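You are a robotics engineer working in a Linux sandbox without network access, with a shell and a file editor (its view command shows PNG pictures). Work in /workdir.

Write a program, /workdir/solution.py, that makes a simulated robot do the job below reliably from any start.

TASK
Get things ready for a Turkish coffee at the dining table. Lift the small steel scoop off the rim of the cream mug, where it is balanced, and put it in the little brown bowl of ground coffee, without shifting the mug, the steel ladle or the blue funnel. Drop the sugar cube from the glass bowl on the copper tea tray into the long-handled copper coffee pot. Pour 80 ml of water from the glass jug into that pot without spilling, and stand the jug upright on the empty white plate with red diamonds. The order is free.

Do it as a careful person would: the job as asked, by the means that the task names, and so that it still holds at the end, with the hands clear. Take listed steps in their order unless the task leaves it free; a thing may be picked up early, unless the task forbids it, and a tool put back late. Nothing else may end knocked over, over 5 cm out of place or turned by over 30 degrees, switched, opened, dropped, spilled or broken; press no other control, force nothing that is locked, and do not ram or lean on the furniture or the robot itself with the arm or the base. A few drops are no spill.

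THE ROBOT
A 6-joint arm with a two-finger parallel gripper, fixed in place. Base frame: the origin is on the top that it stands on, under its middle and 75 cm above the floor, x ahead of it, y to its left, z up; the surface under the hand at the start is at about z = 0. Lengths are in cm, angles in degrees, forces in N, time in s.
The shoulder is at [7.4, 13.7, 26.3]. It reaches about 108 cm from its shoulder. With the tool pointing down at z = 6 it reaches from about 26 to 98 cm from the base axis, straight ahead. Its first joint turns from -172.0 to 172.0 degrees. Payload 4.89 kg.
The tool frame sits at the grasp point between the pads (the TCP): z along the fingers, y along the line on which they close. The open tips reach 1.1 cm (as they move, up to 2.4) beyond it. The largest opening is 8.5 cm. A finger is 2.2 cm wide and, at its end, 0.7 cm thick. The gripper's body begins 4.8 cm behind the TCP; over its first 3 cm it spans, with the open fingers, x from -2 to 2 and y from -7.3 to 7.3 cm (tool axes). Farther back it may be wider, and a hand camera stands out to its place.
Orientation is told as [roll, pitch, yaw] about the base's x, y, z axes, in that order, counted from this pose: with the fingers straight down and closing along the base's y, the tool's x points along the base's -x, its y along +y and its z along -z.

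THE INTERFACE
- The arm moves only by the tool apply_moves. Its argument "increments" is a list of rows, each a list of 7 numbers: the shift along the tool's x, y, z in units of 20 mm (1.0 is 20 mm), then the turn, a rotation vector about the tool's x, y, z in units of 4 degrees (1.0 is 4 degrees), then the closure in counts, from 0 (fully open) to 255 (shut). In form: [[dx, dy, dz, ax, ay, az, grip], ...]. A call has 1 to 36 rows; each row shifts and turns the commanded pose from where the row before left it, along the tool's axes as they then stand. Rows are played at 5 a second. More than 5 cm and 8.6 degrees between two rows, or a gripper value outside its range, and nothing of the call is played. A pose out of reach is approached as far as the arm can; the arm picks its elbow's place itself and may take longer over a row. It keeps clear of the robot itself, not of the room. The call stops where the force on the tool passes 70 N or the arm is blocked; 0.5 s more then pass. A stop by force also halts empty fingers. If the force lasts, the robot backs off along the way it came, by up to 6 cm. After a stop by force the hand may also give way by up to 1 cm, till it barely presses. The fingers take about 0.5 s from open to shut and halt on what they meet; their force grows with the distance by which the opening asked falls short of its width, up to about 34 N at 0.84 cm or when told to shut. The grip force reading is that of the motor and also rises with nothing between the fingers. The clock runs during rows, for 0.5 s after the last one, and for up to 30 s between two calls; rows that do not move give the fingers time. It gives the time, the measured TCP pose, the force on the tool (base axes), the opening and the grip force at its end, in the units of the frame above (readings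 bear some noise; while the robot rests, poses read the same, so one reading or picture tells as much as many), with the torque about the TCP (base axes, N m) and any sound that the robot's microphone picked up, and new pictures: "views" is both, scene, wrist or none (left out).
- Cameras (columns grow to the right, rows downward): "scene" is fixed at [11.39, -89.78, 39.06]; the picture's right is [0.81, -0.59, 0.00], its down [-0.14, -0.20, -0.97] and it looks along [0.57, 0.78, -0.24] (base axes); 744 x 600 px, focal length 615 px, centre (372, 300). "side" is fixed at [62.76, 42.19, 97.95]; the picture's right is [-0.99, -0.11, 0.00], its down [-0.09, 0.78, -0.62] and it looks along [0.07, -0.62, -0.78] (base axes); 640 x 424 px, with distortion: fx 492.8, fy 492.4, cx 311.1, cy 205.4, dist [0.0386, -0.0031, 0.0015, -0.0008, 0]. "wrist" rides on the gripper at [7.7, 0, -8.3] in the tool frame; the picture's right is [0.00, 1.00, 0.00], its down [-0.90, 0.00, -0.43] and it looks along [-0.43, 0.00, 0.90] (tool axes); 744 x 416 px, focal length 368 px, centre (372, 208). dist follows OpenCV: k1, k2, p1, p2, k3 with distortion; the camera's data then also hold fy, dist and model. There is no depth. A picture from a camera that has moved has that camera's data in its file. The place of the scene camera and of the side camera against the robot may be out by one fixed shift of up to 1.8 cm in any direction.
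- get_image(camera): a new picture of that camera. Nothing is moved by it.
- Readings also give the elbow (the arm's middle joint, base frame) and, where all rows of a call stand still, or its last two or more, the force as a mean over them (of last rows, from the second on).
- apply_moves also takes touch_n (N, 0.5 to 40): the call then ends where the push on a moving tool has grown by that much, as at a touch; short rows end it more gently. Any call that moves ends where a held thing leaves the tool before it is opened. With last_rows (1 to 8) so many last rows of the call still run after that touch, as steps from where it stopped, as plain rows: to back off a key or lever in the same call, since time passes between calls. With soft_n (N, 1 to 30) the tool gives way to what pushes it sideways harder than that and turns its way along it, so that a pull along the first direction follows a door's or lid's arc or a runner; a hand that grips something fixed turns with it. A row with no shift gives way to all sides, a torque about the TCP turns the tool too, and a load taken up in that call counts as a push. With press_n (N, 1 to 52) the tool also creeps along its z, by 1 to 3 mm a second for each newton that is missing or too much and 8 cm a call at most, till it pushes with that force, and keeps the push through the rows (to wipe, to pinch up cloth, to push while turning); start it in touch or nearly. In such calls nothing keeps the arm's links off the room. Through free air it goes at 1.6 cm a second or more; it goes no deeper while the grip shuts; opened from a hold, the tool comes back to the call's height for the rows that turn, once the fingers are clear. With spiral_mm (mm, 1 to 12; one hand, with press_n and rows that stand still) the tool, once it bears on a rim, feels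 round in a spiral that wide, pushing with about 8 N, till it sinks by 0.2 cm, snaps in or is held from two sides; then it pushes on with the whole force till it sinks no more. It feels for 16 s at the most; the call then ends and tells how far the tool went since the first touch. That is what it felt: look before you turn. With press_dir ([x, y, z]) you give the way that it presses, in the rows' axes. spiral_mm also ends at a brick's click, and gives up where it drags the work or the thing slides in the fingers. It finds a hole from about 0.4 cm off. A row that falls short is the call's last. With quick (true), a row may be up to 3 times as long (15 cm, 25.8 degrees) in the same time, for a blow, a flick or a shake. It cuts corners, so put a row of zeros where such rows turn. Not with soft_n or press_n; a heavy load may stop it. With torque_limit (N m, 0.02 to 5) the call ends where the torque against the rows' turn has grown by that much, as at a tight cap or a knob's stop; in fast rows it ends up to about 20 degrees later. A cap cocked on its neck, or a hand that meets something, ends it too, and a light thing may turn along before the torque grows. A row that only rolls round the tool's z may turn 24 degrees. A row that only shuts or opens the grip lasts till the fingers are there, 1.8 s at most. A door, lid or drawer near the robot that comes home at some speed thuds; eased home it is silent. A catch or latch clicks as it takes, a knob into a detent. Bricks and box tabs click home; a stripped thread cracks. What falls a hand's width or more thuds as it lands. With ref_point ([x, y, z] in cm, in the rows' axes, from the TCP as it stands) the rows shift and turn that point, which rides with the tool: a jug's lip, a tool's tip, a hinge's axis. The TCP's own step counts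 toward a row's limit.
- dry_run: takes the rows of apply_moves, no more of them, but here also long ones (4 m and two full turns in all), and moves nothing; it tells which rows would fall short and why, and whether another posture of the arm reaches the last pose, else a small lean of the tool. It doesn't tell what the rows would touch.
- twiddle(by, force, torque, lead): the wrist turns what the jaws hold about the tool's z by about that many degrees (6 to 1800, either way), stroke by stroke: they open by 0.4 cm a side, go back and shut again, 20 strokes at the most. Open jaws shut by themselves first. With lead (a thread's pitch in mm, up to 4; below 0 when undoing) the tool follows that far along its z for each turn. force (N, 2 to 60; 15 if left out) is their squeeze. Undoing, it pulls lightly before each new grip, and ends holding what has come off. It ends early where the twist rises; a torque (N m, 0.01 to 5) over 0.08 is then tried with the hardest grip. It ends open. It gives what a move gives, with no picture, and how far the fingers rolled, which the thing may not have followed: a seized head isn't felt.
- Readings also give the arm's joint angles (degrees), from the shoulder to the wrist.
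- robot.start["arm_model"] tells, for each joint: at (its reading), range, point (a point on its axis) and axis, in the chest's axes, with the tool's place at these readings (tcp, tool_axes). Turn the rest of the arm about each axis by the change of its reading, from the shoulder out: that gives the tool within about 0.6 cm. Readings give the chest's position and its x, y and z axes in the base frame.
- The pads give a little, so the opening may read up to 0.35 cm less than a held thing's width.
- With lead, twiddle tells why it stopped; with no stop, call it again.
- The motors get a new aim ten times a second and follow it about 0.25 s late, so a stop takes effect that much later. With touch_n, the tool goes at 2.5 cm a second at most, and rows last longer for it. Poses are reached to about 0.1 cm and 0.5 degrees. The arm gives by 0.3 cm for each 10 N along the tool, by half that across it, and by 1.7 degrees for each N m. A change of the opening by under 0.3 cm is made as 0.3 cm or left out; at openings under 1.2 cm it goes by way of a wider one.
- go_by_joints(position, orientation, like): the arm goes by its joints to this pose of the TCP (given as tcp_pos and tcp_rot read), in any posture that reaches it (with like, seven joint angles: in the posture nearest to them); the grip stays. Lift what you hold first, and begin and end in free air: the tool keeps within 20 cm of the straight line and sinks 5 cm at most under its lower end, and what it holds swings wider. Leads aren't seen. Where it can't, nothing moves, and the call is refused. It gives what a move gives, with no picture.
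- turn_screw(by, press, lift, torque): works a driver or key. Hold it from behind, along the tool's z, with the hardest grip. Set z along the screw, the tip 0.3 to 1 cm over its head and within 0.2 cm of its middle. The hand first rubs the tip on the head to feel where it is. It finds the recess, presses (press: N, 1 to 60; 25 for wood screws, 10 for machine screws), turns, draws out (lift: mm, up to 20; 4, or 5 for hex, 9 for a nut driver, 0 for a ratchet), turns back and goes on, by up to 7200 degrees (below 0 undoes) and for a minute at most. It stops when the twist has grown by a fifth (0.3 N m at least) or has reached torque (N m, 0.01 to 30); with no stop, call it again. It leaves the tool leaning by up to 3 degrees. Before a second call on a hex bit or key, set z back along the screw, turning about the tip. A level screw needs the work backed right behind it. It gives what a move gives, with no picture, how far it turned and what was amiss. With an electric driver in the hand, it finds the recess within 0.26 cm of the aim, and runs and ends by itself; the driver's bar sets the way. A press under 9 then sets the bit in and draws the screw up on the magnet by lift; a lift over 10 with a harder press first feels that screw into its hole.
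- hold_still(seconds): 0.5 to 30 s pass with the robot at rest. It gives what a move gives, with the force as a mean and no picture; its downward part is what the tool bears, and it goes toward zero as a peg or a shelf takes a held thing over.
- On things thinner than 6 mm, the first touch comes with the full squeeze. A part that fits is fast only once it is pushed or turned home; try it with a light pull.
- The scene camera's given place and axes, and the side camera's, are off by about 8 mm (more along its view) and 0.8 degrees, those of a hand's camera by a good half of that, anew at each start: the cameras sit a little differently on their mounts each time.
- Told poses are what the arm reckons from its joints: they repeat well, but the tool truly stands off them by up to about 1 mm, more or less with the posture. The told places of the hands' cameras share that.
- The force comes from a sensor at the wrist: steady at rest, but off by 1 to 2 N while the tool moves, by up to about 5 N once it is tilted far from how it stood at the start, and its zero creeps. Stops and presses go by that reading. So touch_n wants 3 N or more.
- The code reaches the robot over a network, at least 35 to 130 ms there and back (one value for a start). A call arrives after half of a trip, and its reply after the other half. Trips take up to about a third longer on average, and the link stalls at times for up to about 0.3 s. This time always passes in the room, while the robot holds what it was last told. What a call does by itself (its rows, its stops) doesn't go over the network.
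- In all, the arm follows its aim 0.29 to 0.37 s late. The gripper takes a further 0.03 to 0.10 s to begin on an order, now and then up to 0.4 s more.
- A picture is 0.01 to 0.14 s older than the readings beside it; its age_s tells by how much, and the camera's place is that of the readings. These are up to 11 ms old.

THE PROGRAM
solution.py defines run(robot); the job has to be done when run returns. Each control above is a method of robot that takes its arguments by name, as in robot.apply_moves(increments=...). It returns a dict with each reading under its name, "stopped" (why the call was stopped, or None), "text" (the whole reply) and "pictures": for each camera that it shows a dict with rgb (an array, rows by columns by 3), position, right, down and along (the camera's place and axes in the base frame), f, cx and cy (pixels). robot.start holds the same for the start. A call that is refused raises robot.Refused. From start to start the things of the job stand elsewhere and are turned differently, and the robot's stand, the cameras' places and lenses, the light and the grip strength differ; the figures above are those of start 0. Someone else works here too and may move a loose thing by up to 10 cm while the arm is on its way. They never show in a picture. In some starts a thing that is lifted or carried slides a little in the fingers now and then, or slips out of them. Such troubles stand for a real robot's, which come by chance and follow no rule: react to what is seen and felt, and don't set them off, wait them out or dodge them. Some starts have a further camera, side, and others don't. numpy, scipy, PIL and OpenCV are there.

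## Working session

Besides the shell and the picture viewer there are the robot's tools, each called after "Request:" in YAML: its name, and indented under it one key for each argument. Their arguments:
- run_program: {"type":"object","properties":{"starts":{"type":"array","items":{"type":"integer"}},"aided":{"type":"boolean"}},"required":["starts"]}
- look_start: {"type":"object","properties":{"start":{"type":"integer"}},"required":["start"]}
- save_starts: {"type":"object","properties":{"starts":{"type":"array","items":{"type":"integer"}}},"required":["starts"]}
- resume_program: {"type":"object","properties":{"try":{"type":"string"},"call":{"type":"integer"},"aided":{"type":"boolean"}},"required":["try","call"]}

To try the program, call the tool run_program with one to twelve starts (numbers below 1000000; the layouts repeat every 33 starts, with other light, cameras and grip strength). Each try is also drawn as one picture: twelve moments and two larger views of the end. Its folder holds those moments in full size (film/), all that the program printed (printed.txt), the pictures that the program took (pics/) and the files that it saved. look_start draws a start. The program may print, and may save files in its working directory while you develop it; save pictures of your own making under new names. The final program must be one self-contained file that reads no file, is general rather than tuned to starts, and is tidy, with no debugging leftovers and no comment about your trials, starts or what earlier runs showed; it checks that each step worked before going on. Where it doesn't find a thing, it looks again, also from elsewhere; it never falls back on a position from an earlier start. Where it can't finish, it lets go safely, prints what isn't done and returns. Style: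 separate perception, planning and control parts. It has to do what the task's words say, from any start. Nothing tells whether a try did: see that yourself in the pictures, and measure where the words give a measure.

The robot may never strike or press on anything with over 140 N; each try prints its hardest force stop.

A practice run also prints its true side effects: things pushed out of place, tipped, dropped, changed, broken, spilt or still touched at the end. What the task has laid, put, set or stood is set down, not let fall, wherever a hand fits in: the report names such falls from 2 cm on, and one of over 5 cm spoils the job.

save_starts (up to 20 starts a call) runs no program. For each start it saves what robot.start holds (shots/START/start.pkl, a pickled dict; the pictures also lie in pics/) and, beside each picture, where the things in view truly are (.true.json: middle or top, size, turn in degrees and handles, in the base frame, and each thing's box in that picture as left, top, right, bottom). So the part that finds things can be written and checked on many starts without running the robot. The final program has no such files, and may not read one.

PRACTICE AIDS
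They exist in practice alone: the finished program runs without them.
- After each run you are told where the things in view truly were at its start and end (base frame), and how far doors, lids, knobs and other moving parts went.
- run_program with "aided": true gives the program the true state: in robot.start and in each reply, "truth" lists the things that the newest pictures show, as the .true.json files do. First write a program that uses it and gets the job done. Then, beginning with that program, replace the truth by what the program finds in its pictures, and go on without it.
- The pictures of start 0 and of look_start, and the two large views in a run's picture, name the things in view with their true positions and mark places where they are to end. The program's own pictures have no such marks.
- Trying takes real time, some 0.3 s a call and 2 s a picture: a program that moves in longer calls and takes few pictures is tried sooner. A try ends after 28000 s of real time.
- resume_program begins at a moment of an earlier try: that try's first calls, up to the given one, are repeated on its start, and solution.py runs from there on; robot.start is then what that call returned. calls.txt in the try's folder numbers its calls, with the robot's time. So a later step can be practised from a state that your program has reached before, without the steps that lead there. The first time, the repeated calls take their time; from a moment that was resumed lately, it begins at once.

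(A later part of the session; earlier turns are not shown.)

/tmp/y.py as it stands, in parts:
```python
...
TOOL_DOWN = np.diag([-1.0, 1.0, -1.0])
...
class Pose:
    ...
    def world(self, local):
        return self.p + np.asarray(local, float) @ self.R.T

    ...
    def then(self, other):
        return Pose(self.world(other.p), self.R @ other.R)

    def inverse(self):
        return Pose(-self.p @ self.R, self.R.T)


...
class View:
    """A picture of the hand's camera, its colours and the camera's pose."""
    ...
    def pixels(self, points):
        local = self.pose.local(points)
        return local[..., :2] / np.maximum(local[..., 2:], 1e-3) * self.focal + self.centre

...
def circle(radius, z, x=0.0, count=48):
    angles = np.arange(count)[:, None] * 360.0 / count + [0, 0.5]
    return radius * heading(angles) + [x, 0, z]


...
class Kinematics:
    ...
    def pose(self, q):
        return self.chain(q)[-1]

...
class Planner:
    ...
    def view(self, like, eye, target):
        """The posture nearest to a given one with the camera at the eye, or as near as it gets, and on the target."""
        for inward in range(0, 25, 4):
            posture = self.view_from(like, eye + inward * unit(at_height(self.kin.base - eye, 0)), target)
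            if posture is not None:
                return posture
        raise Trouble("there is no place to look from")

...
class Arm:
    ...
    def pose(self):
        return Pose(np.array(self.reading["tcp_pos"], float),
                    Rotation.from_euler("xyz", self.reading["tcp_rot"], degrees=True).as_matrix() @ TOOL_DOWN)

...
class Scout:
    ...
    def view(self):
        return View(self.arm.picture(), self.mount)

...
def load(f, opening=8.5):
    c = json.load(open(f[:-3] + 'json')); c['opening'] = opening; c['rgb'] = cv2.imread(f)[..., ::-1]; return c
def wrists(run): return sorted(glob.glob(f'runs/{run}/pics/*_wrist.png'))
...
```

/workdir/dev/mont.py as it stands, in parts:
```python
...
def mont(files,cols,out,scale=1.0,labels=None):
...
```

```bash
cd /workdir; cat dev/load.py dev/log.py dev/truth.py dev/dry.py dev/empty.py dev/crop.py dev/film.py mont.py mk.sh; ls runs; ls runs/017_start16 runs/017_start16/pics | head -80
```

```text
import glob, json, pickle, sys, time, os
NOMOUNT = Pose(np.zeros(3), np.eye(3))
def load(f, opening=8.5):
    c = json.load(open(f[:-3] + 'json')); c['opening'] = opening; c['rgb'] = cv2.imread(f)[..., ::-1]; return c
def wrists(run): return sorted(glob.glob(f'runs/{run}/pics/*_wrist.png'))
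def layout(n):
    n %= 33
    things = sum([json.load(open(f))['things'] for f in sorted(glob.glob(f'shots/{n}/pics/*.true.json'))], [])
    things = [t for t in things if not (t['name'] == 'meze plate' and any(w['name'] == 'walnut' and apart(w['centre'], t['centre']) < 8 for w in things))]
    return true_places(things)
def show(m): return np.r_[m.p, Rotation.from_matrix(m.R).as_rotvec(degrees=True)].round(2)

def note(*a): print(*a)


import pickle, sys, time, traceback
LOG = []; NOTES = open('notes.txt', 'w') if 'solution' in __file__ or __name__ != '__main__' else sys.stdout
CLOCK = [0.0]
def note(*a):
    print(f'{CLOCK[0]:.0f}', *a, file=NOTES, flush=True)
def callers(): return '/'.join(f.name for f in traceback.extract_stack() if f.name not in ('run', 'attempt', 'view', 'callers', 'picture', '<listcomp>', '<module>', '_picture'))[-70:]
LAST = {}
def watch(things, t):
    for x in things or []:
        if 'centre' not in x or 'size' not in x or x['name'] in ('walnut', 'tea glass', 'tea saucer', 'tea spoon'): continue
        key = x['name'] + ('2' if x['name'] == 'meze plate' and any(w['name'] == 'walnut' and apart(w['centre'], x['centre']) < 8 for w in things) else '')
        old = LAST.get(key); held = JOB[0].hold.name if JOB[0].hold else '-'
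        if old and apart(old[0], x['centre']) > 0.8 and not (held in key and key != 'ground coffee bowl'): note('MOVED', key, old, '->', x['centre'], 'tcp', JOB[0].arm.reading['tcp_pos'])
        LAST[key] = (x['centre'], t)
def _picture(self):
    r = self.robot.get_image(camera='wrist'); pic = dict(r['pictures']['wrist'], opening=self.width); CLOCK[0] = r.get('t', self.reading['t']); job = JOB[0]
    watch(r.get('truth'), CLOCK[0])
    LOG.append(dict(tag=callers(), opening=self.width, truth=r.get('truth'), reading={k: v for k, v in self.reading.items() if k not in ('pictures', 'truth', 'text')},
                    mount=(job.scout.mount.p, job.scout.mount.R), places={k: (v.p, v.R) for k, v in job.places.items()},
                    hold=job.hold and (job.hold.name, job.hold.pinch.p, job.hold.pinch.R, job.hold.handle)))
    note('pic', len(LOG), LOG[-1]['tag'].split('Job')[-1][-50:], self.width)
    if job.hold and r.get('truth'):
        t = [x for x in r['truth'] if x['name'] in ('glass jug', 'coffee scoop', 'sugar cube') and job.hold.name in x['name']]
        if t: note('   true in tool', self.pose.local(t[0]['centre']).round(2), 'tilt', t[0]['tilt'], 'F', self.reading['contact_force'])
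    pickle.dump(LOG, open('log.pkl', 'wb'))
    return pic
Arm.picture = _picture
_find = Scout.find
def find(self, name):
    p = _find(self, name); T = true_places(LOG[-1]['truth'] or [])
    note('found', name, p.p.round(2), round(p.yaw), *(['err', (p.p - T[name].p).round(2), round(wrap(p.yaw - T[name].yaw, 90))] if name in T else []))
    return p
Scout.find = find
_spout = Spout.__init__
def spout(self, level): _spout(self, level); note('level', round(level, 3), 'onset', round(self.onset, 2))
Spout.__init__ = spout
_let_go = Job.let_go
def let_go(self):
    note('TROUBLE', sys.exc_info()[1], self.arm.reading['tcp_pos'], self.arm.width, self.arm.reading['contact_force']); self.arm.robot.get_image(camera='scene'); self.arm.picture(); _let_go(self)
Job.let_go = let_go
JOB = []
def run(robot):
    JOB.append(Job(robot)); watch(robot.start.get('truth'), 0); t0 = time.process_time()
    JOB[0].run(); note('cpu', round(time.process_time() - t0))


def true_places(things):
    T = {}
    for x in things:
        if x['name'] == 'meze plate' and ('meze plate' in T or any(w['name'] == 'walnut' and apart(w['centre'], x['centre']) < 8 for w in things)): continue
        T.setdefault(x['name'], x)
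    P = {}
    for k, n, off in (('jug', 'glass jug', 2.58), ('pot', 'copper coffee pot', 5.55), ('mug', 'mug', 1.9), ('bowl', 'ground coffee bowl', 0), ('plate', 'meze plate', 0), ('tray', 'tea tray', 0)):
        if n in T: P[k] = upright(at_height(np.array(T[n]['centre']) - off * heading(T[n]['yaw']), T[n]['foot_top_z'][0]), T[n]['yaw'])
    for k, n in (('cube', 'sugar cube'), ('scoop', 'coffee scoop')):
        if n in T: P[k] = upright(T[n]['centre'], T[n]['yaw'])
    return P


_tip = Job.tip
Job.tip = lambda self, tilts: _tip(self, np.array([tilts[0] - 2] * 4))
def pot_water(*a): return JOB[0].water + 40


def empty_pot(a, pl, pot, yaw):
    kin = a.kin; inward = unit(at_height(kin.base - pot, 0)); best = None
    for da in (50, -50):
        for sg in (1, -1):
            d = heading(yaw + da); G = Pose(at_height(pot + 3.0 * d, 7.6), tool_axes(-UP, sg * d))
            for r in (60, 50, 70):
                for az in range(0, 360, 20):
                    H = Pose(np.array([r - 15, 40 if pot[1] < -30 else -60, 42.0]), turn(UP, az) @ G.R); ax = np.cross(turn(UP, az) @ d, UP)
                    c = pl.strain([Pose(H.p, turn(ax, t) @ H.R) for t in range(0, 131, 10)]) + pl.strain([G, G.shifted(10 * UP)], ['pot']) + abs(wrap(az)) / 50
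                    if best is None or c < best[0]: best = c, G, H, ax
    c, G, H, ax = best
    a.grip(2.6); a.move(pl.route(a.posture, kin.joints(G.shifted(10 * UP)), 26), BRISK); a.straight(G, GENTLE); a.grip(SHUT); a.straight(G.shifted(12 * UP), GENTLE)
    a.move(pl.route(a.posture, kin.joints(H), 20), STEADY)
    a.move(lambda t: Pose(H.p, turn(ax, 130 * t) @ H.R), GENTLE); a.weigh(15); print('emptied', c, H.p, a.width)
import cv2,numpy as np,json,sys
def proj(c,P):
    R=np.column_stack([c['right'],c['down'],c['along']]); q=(np.array(P,float)-c['position'])@R
    return q[...,:2]/q[...,2:]*c['f']+[c['cx'],c['cy']], q[...,2]
def crop(f,P,size=20,out=420):
    im=cv2.imread(f); c=json.load(open(f[:-3]+'json')); (u,v),d=proj(c,P); n=int(size*c['f']/d)
    im=cv2.resize(cv2.getRectSubPix(im,(n,n),(float(u),float(v))),(out,out),interpolation=cv2.INTER_CUBIC)
    cv2.putText(im,f.split('/')[-1][:-4],(4,16),0,0.5,(0,255,255),1); return im
if __name__=='__main__':
    P=eval(sys.argv[1]); size=float(sys.argv[2]); cols=int(sys.argv[3]); ims=[crop(f,P,size) for f in sys.argv[4:]]
    while len(ims)%cols: ims.append(ims[0]*0)
    cv2.imwrite('v/a.png',np.vstack([np.hstack(ims[i:i+cols]) for i in range(0,len(ims),cols)]))
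import cv2,numpy as np,glob,json,sys
sys.path.insert(0,'dev'); from crop import proj
fs=sorted(glob.glob(sys.argv[1]+'/pics/*_scene.png'))[1:]
c=json.load(open(fs[0][:-3]+'json')); (u,v),d=proj(c,[50,-48,42]); u,v=int(u),int(v)
I=np.array([cv2.imread(f)[v-20:v+300,u-50:u+210] for f in fs]).astype(np.float32)
M=np.median(I,0); out=[]
for f,i in zip(fs,I):
    g=(i*M.sum()/i.sum()); D=np.clip(np.abs(cv2.GaussianBlur(g-M,(0,0),0.7)).max(2)*7,0,255).astype(np.uint8)
    D=cv2.resize(D,None,fx=0.75,fy=0.75,interpolation=cv2.INTER_AREA); cv2.putText(D,f[-13:-10],(4,230),0,0.5,255,1); D[:,-1]=90; out.append(D)
while len(out)%8: out.append(out[0]*0)
cv2.imwrite('v/a.png',np.vstack([np.hstack(out[i:i+8]) for i in range(0,len(out),8)]))
import sys,cv2,numpy as np
def mont(files,cols,out,scale=1.0,labels=None):
    ims=[cv2.imread(f) if isinstance(f,str) else f for f in files]
    ims=[cv2.resize(i,None,fx=scale,fy=scale,interpolation=cv2.INTER_AREA if scale<1 else cv2.INTER_CUBIC) for i in ims]
    h=max(i.shape[0] for i in ims);w=max(i.shape[1] for i in ims)
    rows=(len(ims)+cols-1)//cols
    M=np.zeros((rows*h,cols*w,3),np.uint8)
    for k,i in enumerate(ims):
        i=i.copy()
        if labels: cv2.putText(i,str(labels[k]),(4,18),0,0.6,(0,255,255),2)
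        M[k//cols*h:k//cols*h+i.shape[0],k%cols*w:k%cols*w+i.shape[1]]=i
    cv2.imwrite(out,M)
if __name__=='__main__':
    mont(sys.argv[4:],int(sys.argv[2]),sys.argv[1],float(sys.argv[3]),[f.split('/')[-1][:-4] for f in sys.argv[4:]])
#!/bin/bash
# usage: mk.sh out extra...
out=$1; shift
cat src/[0-9]*.py "$@" > $out
003_start0
004_start0
005_start0
006_start0
007_start0
008_start1
008_start23
008_start27
008_start29
008_start5
008_start9
009_start0
010_start0
010_start5
011_start0
012_start0
012_start1
012_start23
012_start9
013_start0
014_start1
015_start1
016_start9
017_start13
017_start16
017_start2
017_start27
017_start29
017_start3
017_start4
017_start7
runs/017_start16:
calls.txt
film
film.png
log.pkl
notes.txt
pics
printed.txt
solution.py

runs/017_start16/pics:
000_scene.json
000_scene.png
000_side.json
000_side.png
000_wrist.json
000_wrist.png
003_wrist.json
003_wrist.png
005_wrist.json
005_wrist.png
008_wrist.json
008_wrist.png
010_wrist.json
010_wrist.png
013_wrist.json
013_wrist.png
016_wrist.json
016_wrist.png
019_wrist.json
019_wrist.png
022_wrist.json
022_wrist.png
025_wrist.json
025_wrist.png
027_wrist.json
027_wrist.png
030_wrist.json
030_wrist.png
033_wrist.json
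033_wrist.png
035_wrist.json
035_wrist.png
038_wrist.json
038_wrist.png
041_wrist.json
041_wrist.png
044_wrist.json
044_wrist.png
046_wrist.json
046_wrist.png
049_wrist.json
049_wrist.png
052_wrist.json
052_wrist.png
059_wrist.json
059_wrist.png
062_wrist.json
062_wrist.png
070_wrist.json
070_wrist.png
078_wrist.json
078_wrist.png
082_wrist.json
082_wrist.png
084_wrist.json
084_wrist.png
086_scene.json
086_scene.png
087_wrist.json
087_wrist.png
103_wrist.json
103_wrist.png
105_wrist.json
105_wrist.png
107_wrist.json
107_wrist.png
109_wrist.json
109_wrist.png
112_wrist.json
```

```bash
cd /workdir; cat runs/017_start16/notes.txt | cut -c1-220 | head -120
```

```text
6 pic 1 ule_as_main/_run_code/find_things/calibrate/survey 8.51
9 pic 2 ule_as_main/_run_code/find_things/calibrate/survey 8.51
11 pic 3 ule_as_main/_run_code/find_things/calibrate/survey 8.51
14 pic 4 ule_as_main/_run_code/find_things/calibrate/survey 8.51
17 pic 5 ule_as_main/_run_code/find_things/calibrate/survey 8.51
26 pic 6 odule_as_main/_run_code/find_things/calibrate/look 8.51
31 pic 7 odule_as_main/_run_code/find_things/calibrate/look 8.51
37 pic 8 odule_as_main/_run_code/find_things/calibrate/look 8.51
49 pic 9 _main/_run_code/find_things/find/find/inspect/look 8.51
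53 pic 10 _main/_run_code/find_things/find/find/inspect/look 8.51
53 found scoop [100.43 -19.88  10.68] 95 err [-0.07  0.02  0.78] 0
63 pic 11 _main/_run_code/find_things/find/find/inspect/look 8.51
63 found bowl [ 79.35 -17.4    0.  ] 0 err [-0.05  0.1   0.  ] 21
71 pic 12 _main/_run_code/find_things/find/find/inspect/look 8.51
73 pic 13 _main/_run_code/find_things/find/find/inspect/look 8.51
73 found pot [ 76.93 -42.84   0.  ] 179 err [-0.12  0.16  0.  ] -1
80 pic 14 _main/_run_code/find_things/find/find/inspect/look 8.51
80 found tray [ 46.97 -31.89   0.  ] 0 err [-0.03  0.11  0.  ] 0
89 pic 15 _main/_run_code/find_things/find/find/inspect/look 8.51
89 found plate [35.42  3.72  0.  ] 0 err [-0.08  0.12  0.  ] 9
98 pic 16 un_code/pour_water/take_jug/find/find/inspect/look 8.51
101 pic 17 un_code/pour_water/take_jug/find/find/inspect/look 8.51
104 pic 18 un_code/pour_water/take_jug/find/find/inspect/look 8.51
104 found jug [72.66 -0.21  0.  ] -5 err [-0.07  0.07  0.  ] 0
104 level 7.14 onset 66.72
115 pic 19 module_as_main/_run_code/pour_water/take_jug/hover 8.51
115 confirm jug 0.43 [-0.07 -0.    0.  ]
129 pic 20 _run_module_as_main/_run_code/pour_water/take_jug 0.48
129    true in tool [-2.18 -2.91  4.31] tilt 1 F [0.0, 0.1, -9.9]
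129 inhand 0.22 [0.05 0.   0.04] [-0.8  0.   0. ]
137 pic 21 _run_module_as_main/_run_code/pour_water/peek 0.48
137    true in tool [-2.08 -2.8   4.94] tilt 1 F [-0.1, -0.1, -9.1]
137 inhand 0.22 [ 0.16  0.09 -0.33] [-1.3  0.   0. ]
154 pic 22 _run_module_as_main/_run_code/pour_water/peek 0.48
154    true in tool [-2.1  -2.77  4.94] tilt 1 F [0.1, 0.1, -9.1]
154 inhand 0.24 [ 0.21  0.11 -0.61] [ 0.5 -0.  -0. ]
172 pic 23 _run_module_as_main/_run_code/pour_water/peek 0.48
172    true in tool [-1.95 -2.82  5.21] tilt 2 F [-0.2, 0.0, -8.9]
172 inhand 0.3 [ 0.25 -0.07 -0.61] [-1.3 -0.   0. ]
186 pic 24 _run_module_as_main/_run_code/stand_jug/peek 0.58
186    true in tool [-1.74 -2.16  6.61] tilt 9 F [0.2, -0.5, -8.6]
186 inhand 0.26 [-0.45 -0.01  0.57] [ 0.6 -0.  -0. ]
192 pic 25 _run_module_as_main/_run_code/stand_jug 0.48
192    true in tool [-2.01 -1.84  7.43] tilt 9 F [-0.4, 0.2, -8.2]
192 inhand 0.18 [-0.11 -0.02 -5.  ] [1.3 0.  0. ]
192 confirm plate 0.5 [ 0.64 -0.43  0.  ]
192 TROUBLE the arm fell short of its aim [39.59, 4.78, 16.23] 0.8 [1.4, -3.3, 23.7]
194 pic 26 _run_module_as_main/_run_code/let_go 0.8
194    true in tool [-1.8  -2.73  6.71] tilt 0 F [1.4, -3.3, 23.7]
219 MOVED glass jug ([37.3, 2.5, 9.5], 194.5) -> [75.8, 0.7, 8.5] tcp [38.64, 3.24, 22.51]
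219 pic 27 as_main/_run_code/stand_jug/find/find/inspect/look 8.51
219 found plate [35.57  3.92  0.  ] 0 err [-0.03  0.12  0.  ] 9
223 pic 28 run_code/stand_jug/take_jug/find/find/inspect/look 8.51
226 pic 29 run_code/stand_jug/take_jug/find/find/inspect/look 8.51
229 pic 30 run_code/stand_jug/take_jug/find/find/inspect/look 8.51
229 found jug [73.28  1.04  0.  ] -6 err [0.05 0.07 0.  ] 0
234 pic 31 _module_as_main/_run_code/stand_jug/take_jug/hover 8.51
234 confirm jug 0.42 [-0.13 -0.01  0.  ]
248 pic 32 _run_module_as_main/_run_code/stand_jug/take_jug 0.51
248    true in tool [-2.31 -2.99  3.52] tilt 1 F [0.1, -0.3, -9.6]
248 inhand 0.1 [ 0.06 -0.06 -1.06] [-2.  0.  0.]
248 TROUBLE the arm fell short of its aim [17.2, 20.15, 24.67] 0.51 [0.6, -0.5, -9.2]
257 pic 33 _run_module_as_main/_run_code/let_go 0.51
257    true in tool [-2.31 -2.99  3.58] tilt 1 F [0.6, -0.5, -9.2]
303 MOVED glass jug ([13.8, 18.7, 21.0], 257.1) -> [75.7, 0.7, 8.5] tcp [39.74, 2.79, 23.29]
303 pic 34 as_main/_run_code/stand_jug/find/find/inspect/look 8.51
303 found plate [35.59  3.92  0.  ] 0 err [-0.01  0.12  0.  ] 9
308 pic 35 run_code/stand_jug/take_jug/find/find/inspect/look 8.51
310 pic 36 run_code/stand_jug/take_jug/find/find/inspect/look 8.51
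313 pic 37 run_code/stand_jug/take_jug/find/find/inspect/look 8.51
313 found jug [73.14  1.12  0.  ] -8 err [0.   0.11 0.  ] -1
317 pic 38 _module_as_main/_run_code/stand_jug/take_jug/hover 8.51
317 confirm jug 0.44 [-0.12 -0.01  0.  ]
330 pic 39 _run_module_as_main/_run_code/stand_jug/take_jug 0.48
330    true in tool [-2.1  -2.96  3.86] tilt 1 F [-0.5, -0.6, -9.3]
330 inhand 0.24 [-0.34 -0.13  0.55] [-3.1 -0.   0. ]
340 pic 40 _run_module_as_main/_run_code/stand_jug/peek 0.48
340    true in tool [-2.15 -2.94  3.91] tilt 1 F [0.6, -1.1, -8.6]
340 inhand 0.3 [-0.42 -0.07  0.59] [-3.1 -0.   0. ]
345 pic 41 _run_module_as_main/_run_code/stand_jug 0.48
345    true in tool [-1.82 -2.88  4.26] tilt 2 F [-1.4, -0.6, -8.4]
345 inhand 0.28 [-0.05  0.36  1.04] [-3.1 -0.   0. ]
345 confirm plate 0.55 [ 0.43 -0.56  0.  ]
362 pic 42 _run_module_as_main/_run_code/stand_jug/look 8.51
367 pic 43 as_main/_run_code/drop_cube/find/find/inspect/look 8.51
370 pic 44 as_main/_run_code/drop_cube/find/find/inspect/look 8.51
370 found pot [ 76.95 -42.94   0.  ] 179 err [-0.1   0.06  0.  ] -1
376 pic 45 as_main/_run_code/drop_cube/find/find/inspect/look 8.51
378 pic 46 as_main/_run_code/drop_cube/find/find/inspect/look 8.51
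382 pic 47 as_main/_run_code/drop_cube/find/find/inspect/look 8.51
382 found cube [ 46.03 -39.36   1.97] 3 err [-0.07  0.04  0.47] -1
387 pic 48 _run_module_as_main/_run_code/drop_cube/hover 2.91
387 confirm cube 0.79 [-0.05  0.    0.  ]
399 pic 49 _run_module_as_main/_run_code/drop_cube/hover 1.6
399    true in tool [ 0.28 -0.08  2.34] tilt 0 F [0.2, -0.8, 0.4]
399 confirm pot 0.52 [0.19 0.02 0.  ]
411 pic 50 _run_module_as_main/_run_code/drop_cube/look 8.51
411 floor change 1.0094878673553467
414 pic 51 as_main/_run_code/put_scoop/find/find/inspect/look 8.51
414 found bowl [ 79.4  -17.43   0.  ] 0 err [-0.    0.07  0.  ] 21
418 pic 52 as_main/_run_code/put_scoop/find/find/inspect/look 8.51
421 pic 53 as_main/_run_code/put_scoop/find/find/inspect/look 8.51
421 found scoop [100.42 -19.92  10.64] 95 err [-0.08 -0.02  0.74] 0
436 pic 54 _run_module_as_main/_run_code/put_scoop/hover 3.01
436 confirm scoop 0.65 [ 0.02 -0.01  0.  ]
445 pic 55 _run_module_as_main/_run_code/put_scoop 1.02
445    true in tool [4.59 0.01 1.27] tilt 9 F [0.3, 0.4, -2.1]
445 inhand scoop 0.7 [-0.04 -0.1  -0.59] [ 0.1  4.5 -3.1]
449 pic 56 _run_module_as_main/_run_code/put_scoop 1.02
449    true in tool [4.59 0.02 1.31] tilt 11 F [-0.4, 1.0, -0.8]
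449 inhand scoop 0.69 [0.05 0.14 0.6 ] [-0.1 -5.7 -1.5]
449 confirm bowl 0.3 [-0.21 -0.17  0.  ]
450 pic 57 _run_module_as_main/_run_code/put_scoop 1.02
450    true in tool [4.57 0.08 1.31] tilt 11 F [-0.1, 0.4, 0.5]
450 confirm bowl 0.59 [-0.15 -0.1   0.  ]
450 rests True [ 0.04 -0.09 -0.46]
468 pic 58 _run_module_as_main/_run_code/put_scoop/look 8.51
468 scoop in bowl 0.62 [-0.09 -1.07  3.49] [ 0. 10. -4.]
468 cpu 70
```

```bash
cd /workdir; python3 - <<'E'
import glob,sys
sys.path.insert(0,'.')
from mont import mont
w=sorted(glob.glob('runs/017_start16/pics/*_wrist.png'))
mont([w[i] for i in (20,21,23,24,25,32)],2,'v/a.png',1.0,[20,21,23,24,25,32])
E
```

```text
(no output)
```

View /workdir/v/a.png

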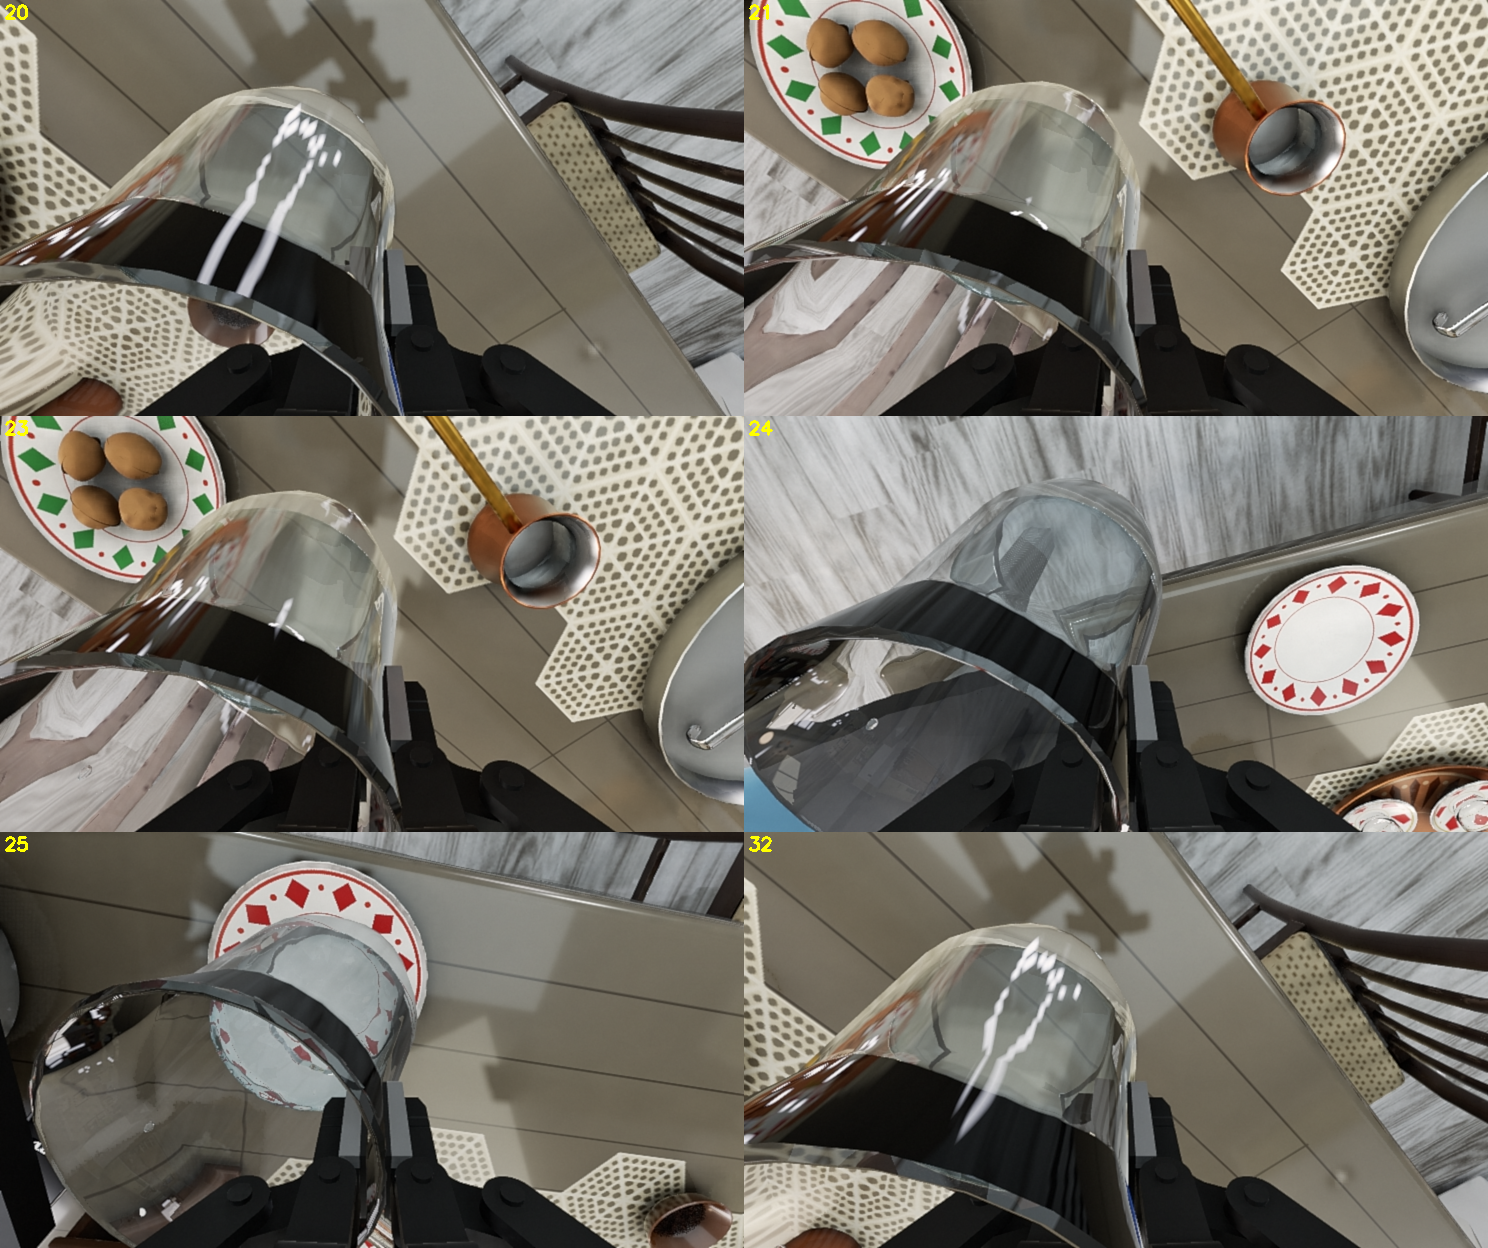

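```bash
cd /workdir; for s in 2 3 4 13 27 29; do echo == $s; grep -A1 -E "pic .*(take_jug|peek|stand_jug|let_go) 0\.[0-9]+" runs/017_start$s/notes.txt | grep -v "^--" | paste - - | sed -E 's/_?[a-z_]*module_as_main//; s/_run_code//' | cut -c1-170 | head -24; done; python3 - <<'E'
import pickle
L=pickle.load(open('runs/017_start16/log.pkl','rb'))
print([x for x in L[20]['truth'] if 'jug' in x['name']]); print(L[20]['reading'])
E
```

```text
== 2
134 pic 20 //pour_water/take_jug 0.48	134    true in tool [-2.24 -2.89  4.06] tilt 1 F [0.5, 0.0, -8.8]
141 pic 21 //pour_water/peek 0.48	141    true in tool [-2.29 -2.88  4.56] tilt 0 F [0.5, 0.3, -8.5]
158 pic 22 //pour_water/peek 0.48	158    true in tool [-2.16 -2.86  4.84] tilt 1 F [1.0, 0.6, -9.1]
175 pic 23 //pour_water/peek 0.44	175    true in tool [-2.1  -2.7   5.33] tilt 2 F [1.2, 0.7, -8.6]
189 pic 24 //stand_jug/peek 0.44	189    true in tool [-2.14 -2.82  5.38] tilt 1 F [1.0, 0.8, -9.1]
194 pic 25 //stand_jug 0.44	194    true in tool [-1.99 -2.75  5.87] tilt 3 F [-0.2, 0.4, -8.3]
== 3
120 pic 20 //pour_water/take_jug 0.49	120    true in tool [ 2.02 -2.87  4.21] tilt 1 F [0.3, 0.3, -9.2]
130 pic 21 //pour_water/peek 0.49	130    true in tool [ 2.01 -2.99  4.16] tilt 1 F [0.2, 0.6, -8.6]
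147 pic 22 //pour_water/peek 0.49	147    true in tool [ 2.01 -2.93  4.18] tilt 1 F [0.7, -0.4, -8.5]
164 pic 23 //pour_water/peek 0.49	164    true in tool [ 2.02 -2.88  4.79] tilt 0 F [0.7, -0.1, -9.2]
176 pic 24 //stand_jug/peek 0.43	176    true in tool [ 2.08 -2.81  5.33] tilt 1 F [0.4, 0.0, -8.8]
181 pic 25 //stand_jug 0.43	181    true in tool [ 2.06 -2.82  5.37] tilt 1 F [0.5, 0.0, -8.4]
== 4
127 pic 20 //pour_water/take_jug 0.47	127    true in tool [ 2.07 -3.02  4.35] tilt 0 F [-0.3, -0.2, -8.3]
136 pic 21 //pour_water/peek 0.47	136    true in tool [ 1.96 -2.99  4.32] tilt 1 F [-0.5, 0.1, -8.3]
153 pic 22 //pour_water/peek 0.47	153    true in tool [ 1.96 -3.06  4.34] tilt 1 F [0.2, -0.1, -8.8]
170 pic 23 //pour_water/peek 0.47	170    true in tool [ 1.94 -3.08  4.32] tilt 1 F [0.0, 0.3, -8.3]
183 pic 24 //stand_jug/peek 0.47	183    true in tool [ 2.02 -2.9   4.34] tilt 1 F [-0.2, -0.3, -8.4]
188 pic 25 //stand_jug 0.47	188    true in tool [ 1.97 -2.85  4.31] tilt 0 F [-0.7, -0.2, -8.3]
== 13
435 pic 86 //pour_water/take_jug 0.48	435    true in tool [ 2.13 -3.03  3.85] tilt 1 F [0.2, 0.1, -10.4]
443 pic 87 //pour_water/peek 0.48	443    true in tool [ 2.08 -2.83  4.57] tilt 1 F [0.2, 0.8, -8.7]
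460 pic 88 //pour_water/peek 0.48	460    true in tool [ 2.1  -2.91  4.58] tilt 1 F [0.5, 0.3, -9.4]
477 pic 89 //pour_water/peek 0.48	477    true in tool [ 2.09 -2.81  4.84] tilt 1 F [0.6, 0.3, -9.7]
490 pic 90 //let_go 0.44	490    true in tool [ 2.15 -2.81  5.3 ] tilt 0 F [60.6, -11.6, 16.0]
557 pic 102 //stand_jug/take_jug 0.48	557    true in tool [ 2.   -2.95  4.21] tilt 1 F [0.2, 0.4, -10.0]
563 pic 103 //let_go 0.48	563    true in tool [ 1.96 -2.89  4.39] tilt 1 F [14.1, 2.0, -9.3]
635 pic 109 //stand_jug/take_jug 0.61	635    true in tool [ 1.88 -2.96  3.53] tilt 2 F [0.1, 0.3, -10.0]
641 pic 110 //let_go 0.61	641    true in tool [ 1.85 -2.9   3.8 ] tilt 1 F [13.1, 0.7, -9.0]
714 pic 116 //stand_jug/take_jug 0.53	714    true in tool [ 1.93 -3.06  3.57] tilt 2 F [0.3, 0.9, -9.6]
721 pic 117 //let_go 0.53	721    true in tool [ 1.93 -2.95  3.73] tilt 1 F [13.0, 1.0, -9.5]
== 27
125 pic 20 //pour_water/take_jug 0.48	125    true in tool [ 1.86 -3.01  4.13] tilt 1 F [0.9, 0.4, -9.8]
131 pic 21 //pour_water/peek 0.48	131    true in tool [ 1.95 -2.98  4.14] tilt 1 F [1.2, 0.1, -9.6]
134 pic 22 //pour_water/peek 0.48	134    true in tool [ 1.92 -2.96  4.07] tilt 1 F [0.5, 0.3, -9.8]
137 pic 23 //pour_water/peek 0.48	137    true in tool [ 1.88 -3.01  4.1 ] tilt 1 F [1.0, -0.2, -10.5]
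139 pic 24 //pour_water/peek 0.48	139    true in tool [ 1.83 -2.96  4.14] tilt 1 F [1.1, 0.0, -10.4]
142 pic 25 //pour_water/peek 0.48	142    true in tool [ 1.84 -2.94  4.11] tilt 1 F [1.3, 1.0, -8.4]
144 pic 26 //pour_water/peek 0.48	144    true in tool [ 1.93 -2.98  4.15] tilt 1 F [1.3, 0.2, -9.6]
144 pic 27 //let_go 0.48	144    true in tool [ 1.93 -2.98  4.15] tilt 1 F [1.3, 0.2, -9.6]
218 pic 32 //pour_water/take_jug 0.53	218    true in tool [-2.16 -2.94  4.1 ] tilt 1 F [0.7, 0.4, -9.9]
232 pic 33 //pour_water/peek 0.48	232    true in tool [-2.2  -3.05  4.04] tilt 1 F [0.6, -0.4, -10.1]
235 pic 34 //pour_water/peek 0.48	235    true in tool [-2.22 -2.94  4.08] tilt 1 F [-1.0, -0.1, -9.7]
238 pic 35 //pour_water/peek 0.48	238    true in tool [-2.12 -2.98  4.12] tilt 1 F [0.9, 0.3, -9.4]
240 pic 36 //pour_water/peek 0.48	240    true in tool [-2.2  -2.96  4.04] tilt 1 F [0.3, -0.3, -10.1]
243 pic 37 //pour_water/peek 0.48	243    true in tool [-2.19 -3.    4.11] tilt 1 F [0.3, 0.6, -9.7]
245 pic 38 //pour_water/peek 0.48	245    true in tool [-2.19 -2.97  4.1 ] tilt 1 F [0.0, 0.1, -9.9]
245 pic 39 //let_go 0.48	245    true in tool [-2.19 -2.97  4.1 ] tilt 1 F [0.0, 0.1, -9.9]
325 pic 44 //pour_water/take_jug 0.53	325    true in tool [ 1.91 -2.95  4.16] tilt 1 F [1.1, 0.6, -9.2]
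331 pic 45 //pour_water/peek 0.53	331    true in tool [ 1.83 -2.98  4.1 ] tilt 1 F [0.0, -0.5, -9.9]
334 pic 46 //pour_water/peek 0.53	334    true in tool [ 1.78 -2.87  4.13] tilt 1 F [0.5, 1.0, -9.8]
337 pic 47 //pour_water/peek 0.53	337    true in tool [ 1.83 -2.92  4.17] tilt 1 F [1.6, 0.4, -9.4]
340 pic 48 //pour_water/peek 0.53	340    true in tool [ 1.79 -2.92  4.11] tilt 1 F [0.8, 0.6, -10.4]
342 pic 49 //pour_water/peek 0.53	342    true in tool [ 1.85 -2.93  4.11] tilt 1 F [0.7, 1.1, -10.2]
344 pic 50 //pour_water/peek 0.53	344    true in tool [ 1.91 -2.94  4.09] tilt 1 F [0.3, -0.4, -9.7]
344 pic 51 //let_go 0.53	344    true in tool [ 1.91 -2.94  4.09] tilt 1 F [0.3, -0.4, -9.7]
== 29
126 pic 20 //let_go 0.92	126    true in tool [-0.22 -2.88  4.74] tilt 0 F [-1.8, 2.5, 3.7]
171 pic 25 //let_go 0.92	171    true in tool [ 3.63 -2.58  3.4 ] tilt 1 F [3.8, 0.0, 2.6]
203 pic 30 //let_go 0.92	203    true in tool [ 3.62 -2.53  3.43] tilt 0 F [3.3, -0.1, 1.5]
238 pic 35 //let_go 0.96	238    true in tool [ 3.66 -2.49  3.37] tilt 0 F [2.9, -0.9, 0.4]
277 pic 41 //let_go 0.96	277    true in tool [3.74 2.51 3.38] tilt 0 F [2.6, 1.9, 2.9]
315 pic 47 //let_go 0.92	315    true in tool [ 3.73 -2.54  3.43] tilt 0 F [3.9, 0.7, 2.0]
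352 pic 53 //let_go 0.92	352    true in tool [ 0.15 -2.82  4.78] tilt 0 F [-1.3, 0.2, 3.9]
[{'name': 'glass jug', 'centre': [67.1, -55.6, 20.8], 'size': [16.2, 10.5, 17.0], 'yaw': -9.0, 'tilt': 1, 'foot_top_z': [12.1, 29.5], 'handles': [[74.3, -56.7, 22.3]]}]
{'stopped': None, 't': 136.9, 'tcp_pos': [67.56, -52.21, 25.79], 'tcp_rot': [0.8, 0.2, -44.8], 'contact_force': [-0.1, -0.1, -9.1], 'moment': [0.29, -0.23, 0.02], 'gripper_width': 0.48, 'grasp_force': 18.7, 'joint angles': [-50.1, 46.5, 0.0, 51.6, 97.8, 89.2, -5.3], 'elbow': [26.3, -23.21, 55.6], "joints allow a turn about the tool's z of": [180.0, -170.0], 'chest position': [-0.01, -0.01, 26.3], 'chest axes': [[1.0, 0.0, -0.0002], [0.0, 1.0, 0.0002], [0.0002, -0.0002, 1.0]]}
```

```bash
cd /workdir; cat runs/017_start2/calls.txt | cut -c1-150 | sed -n 1,400p | awk 'NR>40 && NR<125'
```

```text
41 121.2 s apply_moves
42 123.4 s apply_moves
43 129.2 s apply_moves
44 130.7 s apply_moves
45 133.5 s apply_moves
46 133.6 s get_image
47 140.7 s apply_moves
48 140.8 s get_image
49 145.2 s apply_moves
50 149.2 s apply_moves
51 150.5 s apply_moves
52 154.5 s apply_moves
53 157.8 s apply_moves
54 157.9 s get_image
55 162.3 s apply_moves
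56 166.3 s apply_moves
57 167.7 s apply_moves
58 171.7 s apply_moves
59 175.0 s apply_moves
60 175.1 s get_image
61 182.4 s apply_moves
62 188.6 s apply_moves
63 188.7 s get_image
64 194.1 s apply_moves
65 194.2 s get_image
66 197.2 s apply_moves
67 198.3 s hold_still
68 199.2 s apply_moves
69 200.2 s apply_moves
70 202.3 s apply_moves
71 205.1 s apply_moves
72 206.9 s apply_moves
73 208.9 s apply_moves
74 209.1 s get_image
75 214.9 s apply_moves
76 215.0 s get_image
77 218.0 s apply_moves
78 218.1 s get_image
79 225.9 s apply_moves
80 226.0 s get_image
81 228.8 s apply_moves
82 228.9 s get_image
83 232.9 s apply_moves
84 233.1 s get_image
85 236.0 s apply_moves
86 238.6 s apply_moves
87 238.8 s get_image
88 240.3 s apply_moves
89 242.4 s apply_moves
90 243.3 s apply_moves
91 244.9 s apply_moves
92 246.9 s apply_moves
93 251.0 s apply_moves
94 251.1 s get_image
95 252.7 s apply_moves
96 255.2 s apply_moves
97 256.7 s apply_moves
98 259.3 s apply_moves
99 261.1 s apply_moves
100 263.1 s apply_moves
101 263.2 s get_image
102 265.8 s apply_moves
103 265.9 s get_image
104 269.5 s apply_moves
105 269.6 s get_image
106 273.5 s apply_moves
107 273.7 s get_image
108 278.7 s apply_moves
109 284.7 s apply_moves
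110 290.7 s apply_moves
111 290.8 s get_image
112 292.5 s apply_moves
113 294.9 s apply_moves
114 296.6 s apply_moves
115 298.2 s apply_moves
116 299.8 s apply_moves
117 299.9 s get_image
118 303.5 s apply_moves
119 303.6 s get_image
120 305.6 s apply_moves
121 305.7 s get_image
122 307.1 s apply_moves
123 308.2 s hold_still
124 309.2 s apply_moves
```

```bash
cd /workdir; cat > dev/logs.py <<'E'

def entries(run):
    L = pickle.load(open(f'runs/{run}/log.pkl', 'rb')); W = wrists(run)
    for k, e in enumerate(L):
        e['file'] = W[k + 1] if k + 1 < len(W) else None; e['n'] = k + 1; e['run'] = run
        r = e['reading']; e['tool'] = Pose(np.array(r['tcp_pos'], float), Rotation.from_euler("xyz", r['tcp_rot'], degrees=True).as_matrix() @ TOOL_DOWN)
        e['P'] = {k: Pose(*v) for k, v in e['places'].items()}
    return L
def view_of(e): return View(load(e['file'], e['opening']), Pose(*e['mount']))
def draw(im, view, outline, pose, colour=(0, 255, 0), k=1):
    for u, v in view.pixels(pose.world(outline[:, 0])):
        if abs(u) < 3000 and abs(v) < 3000: cv2.circle(im, (int(round((u + .5) * k - .5)), int(round((v + .5) * k - .5))), 1, colour, -1)
def sheet(ims, cols, out='v/a.png', labels=None):
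    sys.path.insert(0, '.'); from mont import mont; mont(ims, cols, out, 1.0, labels)
E
cat > /tmp/x4.py <<'E'
ims=[]
for run,n in (('017_start4',20),('017_start4',24),('017_start27',21),('017_start27',33)):
    e=entries(run)[n-1]; v=view_of(e); im=cv2.imread(e['file'])
    pinch=Pose(e['hold'][1],e['hold'][2]); jug=e['tool'].then(pinch.inverse())
    for (r,z),c in zip(((4.85,17.1),(4.6,17.1),(4.4,14.5),(4.8,0),(5.2,2.5),(5.4,5)),((0,255,0),(0,255,255),(0,0,255),(255,0,0),(255,0,255),(255,255,0))):
        draw(im,v,circle(r,z,count=90),jug,c)
    ims.append(im)
sheet(ims,2)
E
./mk.sh /tmp/y.py dev/truth.py dev/load.py dev/logs.py /tmp/x4.py && python3 /tmp/y.py
```

```text
(no output)
```

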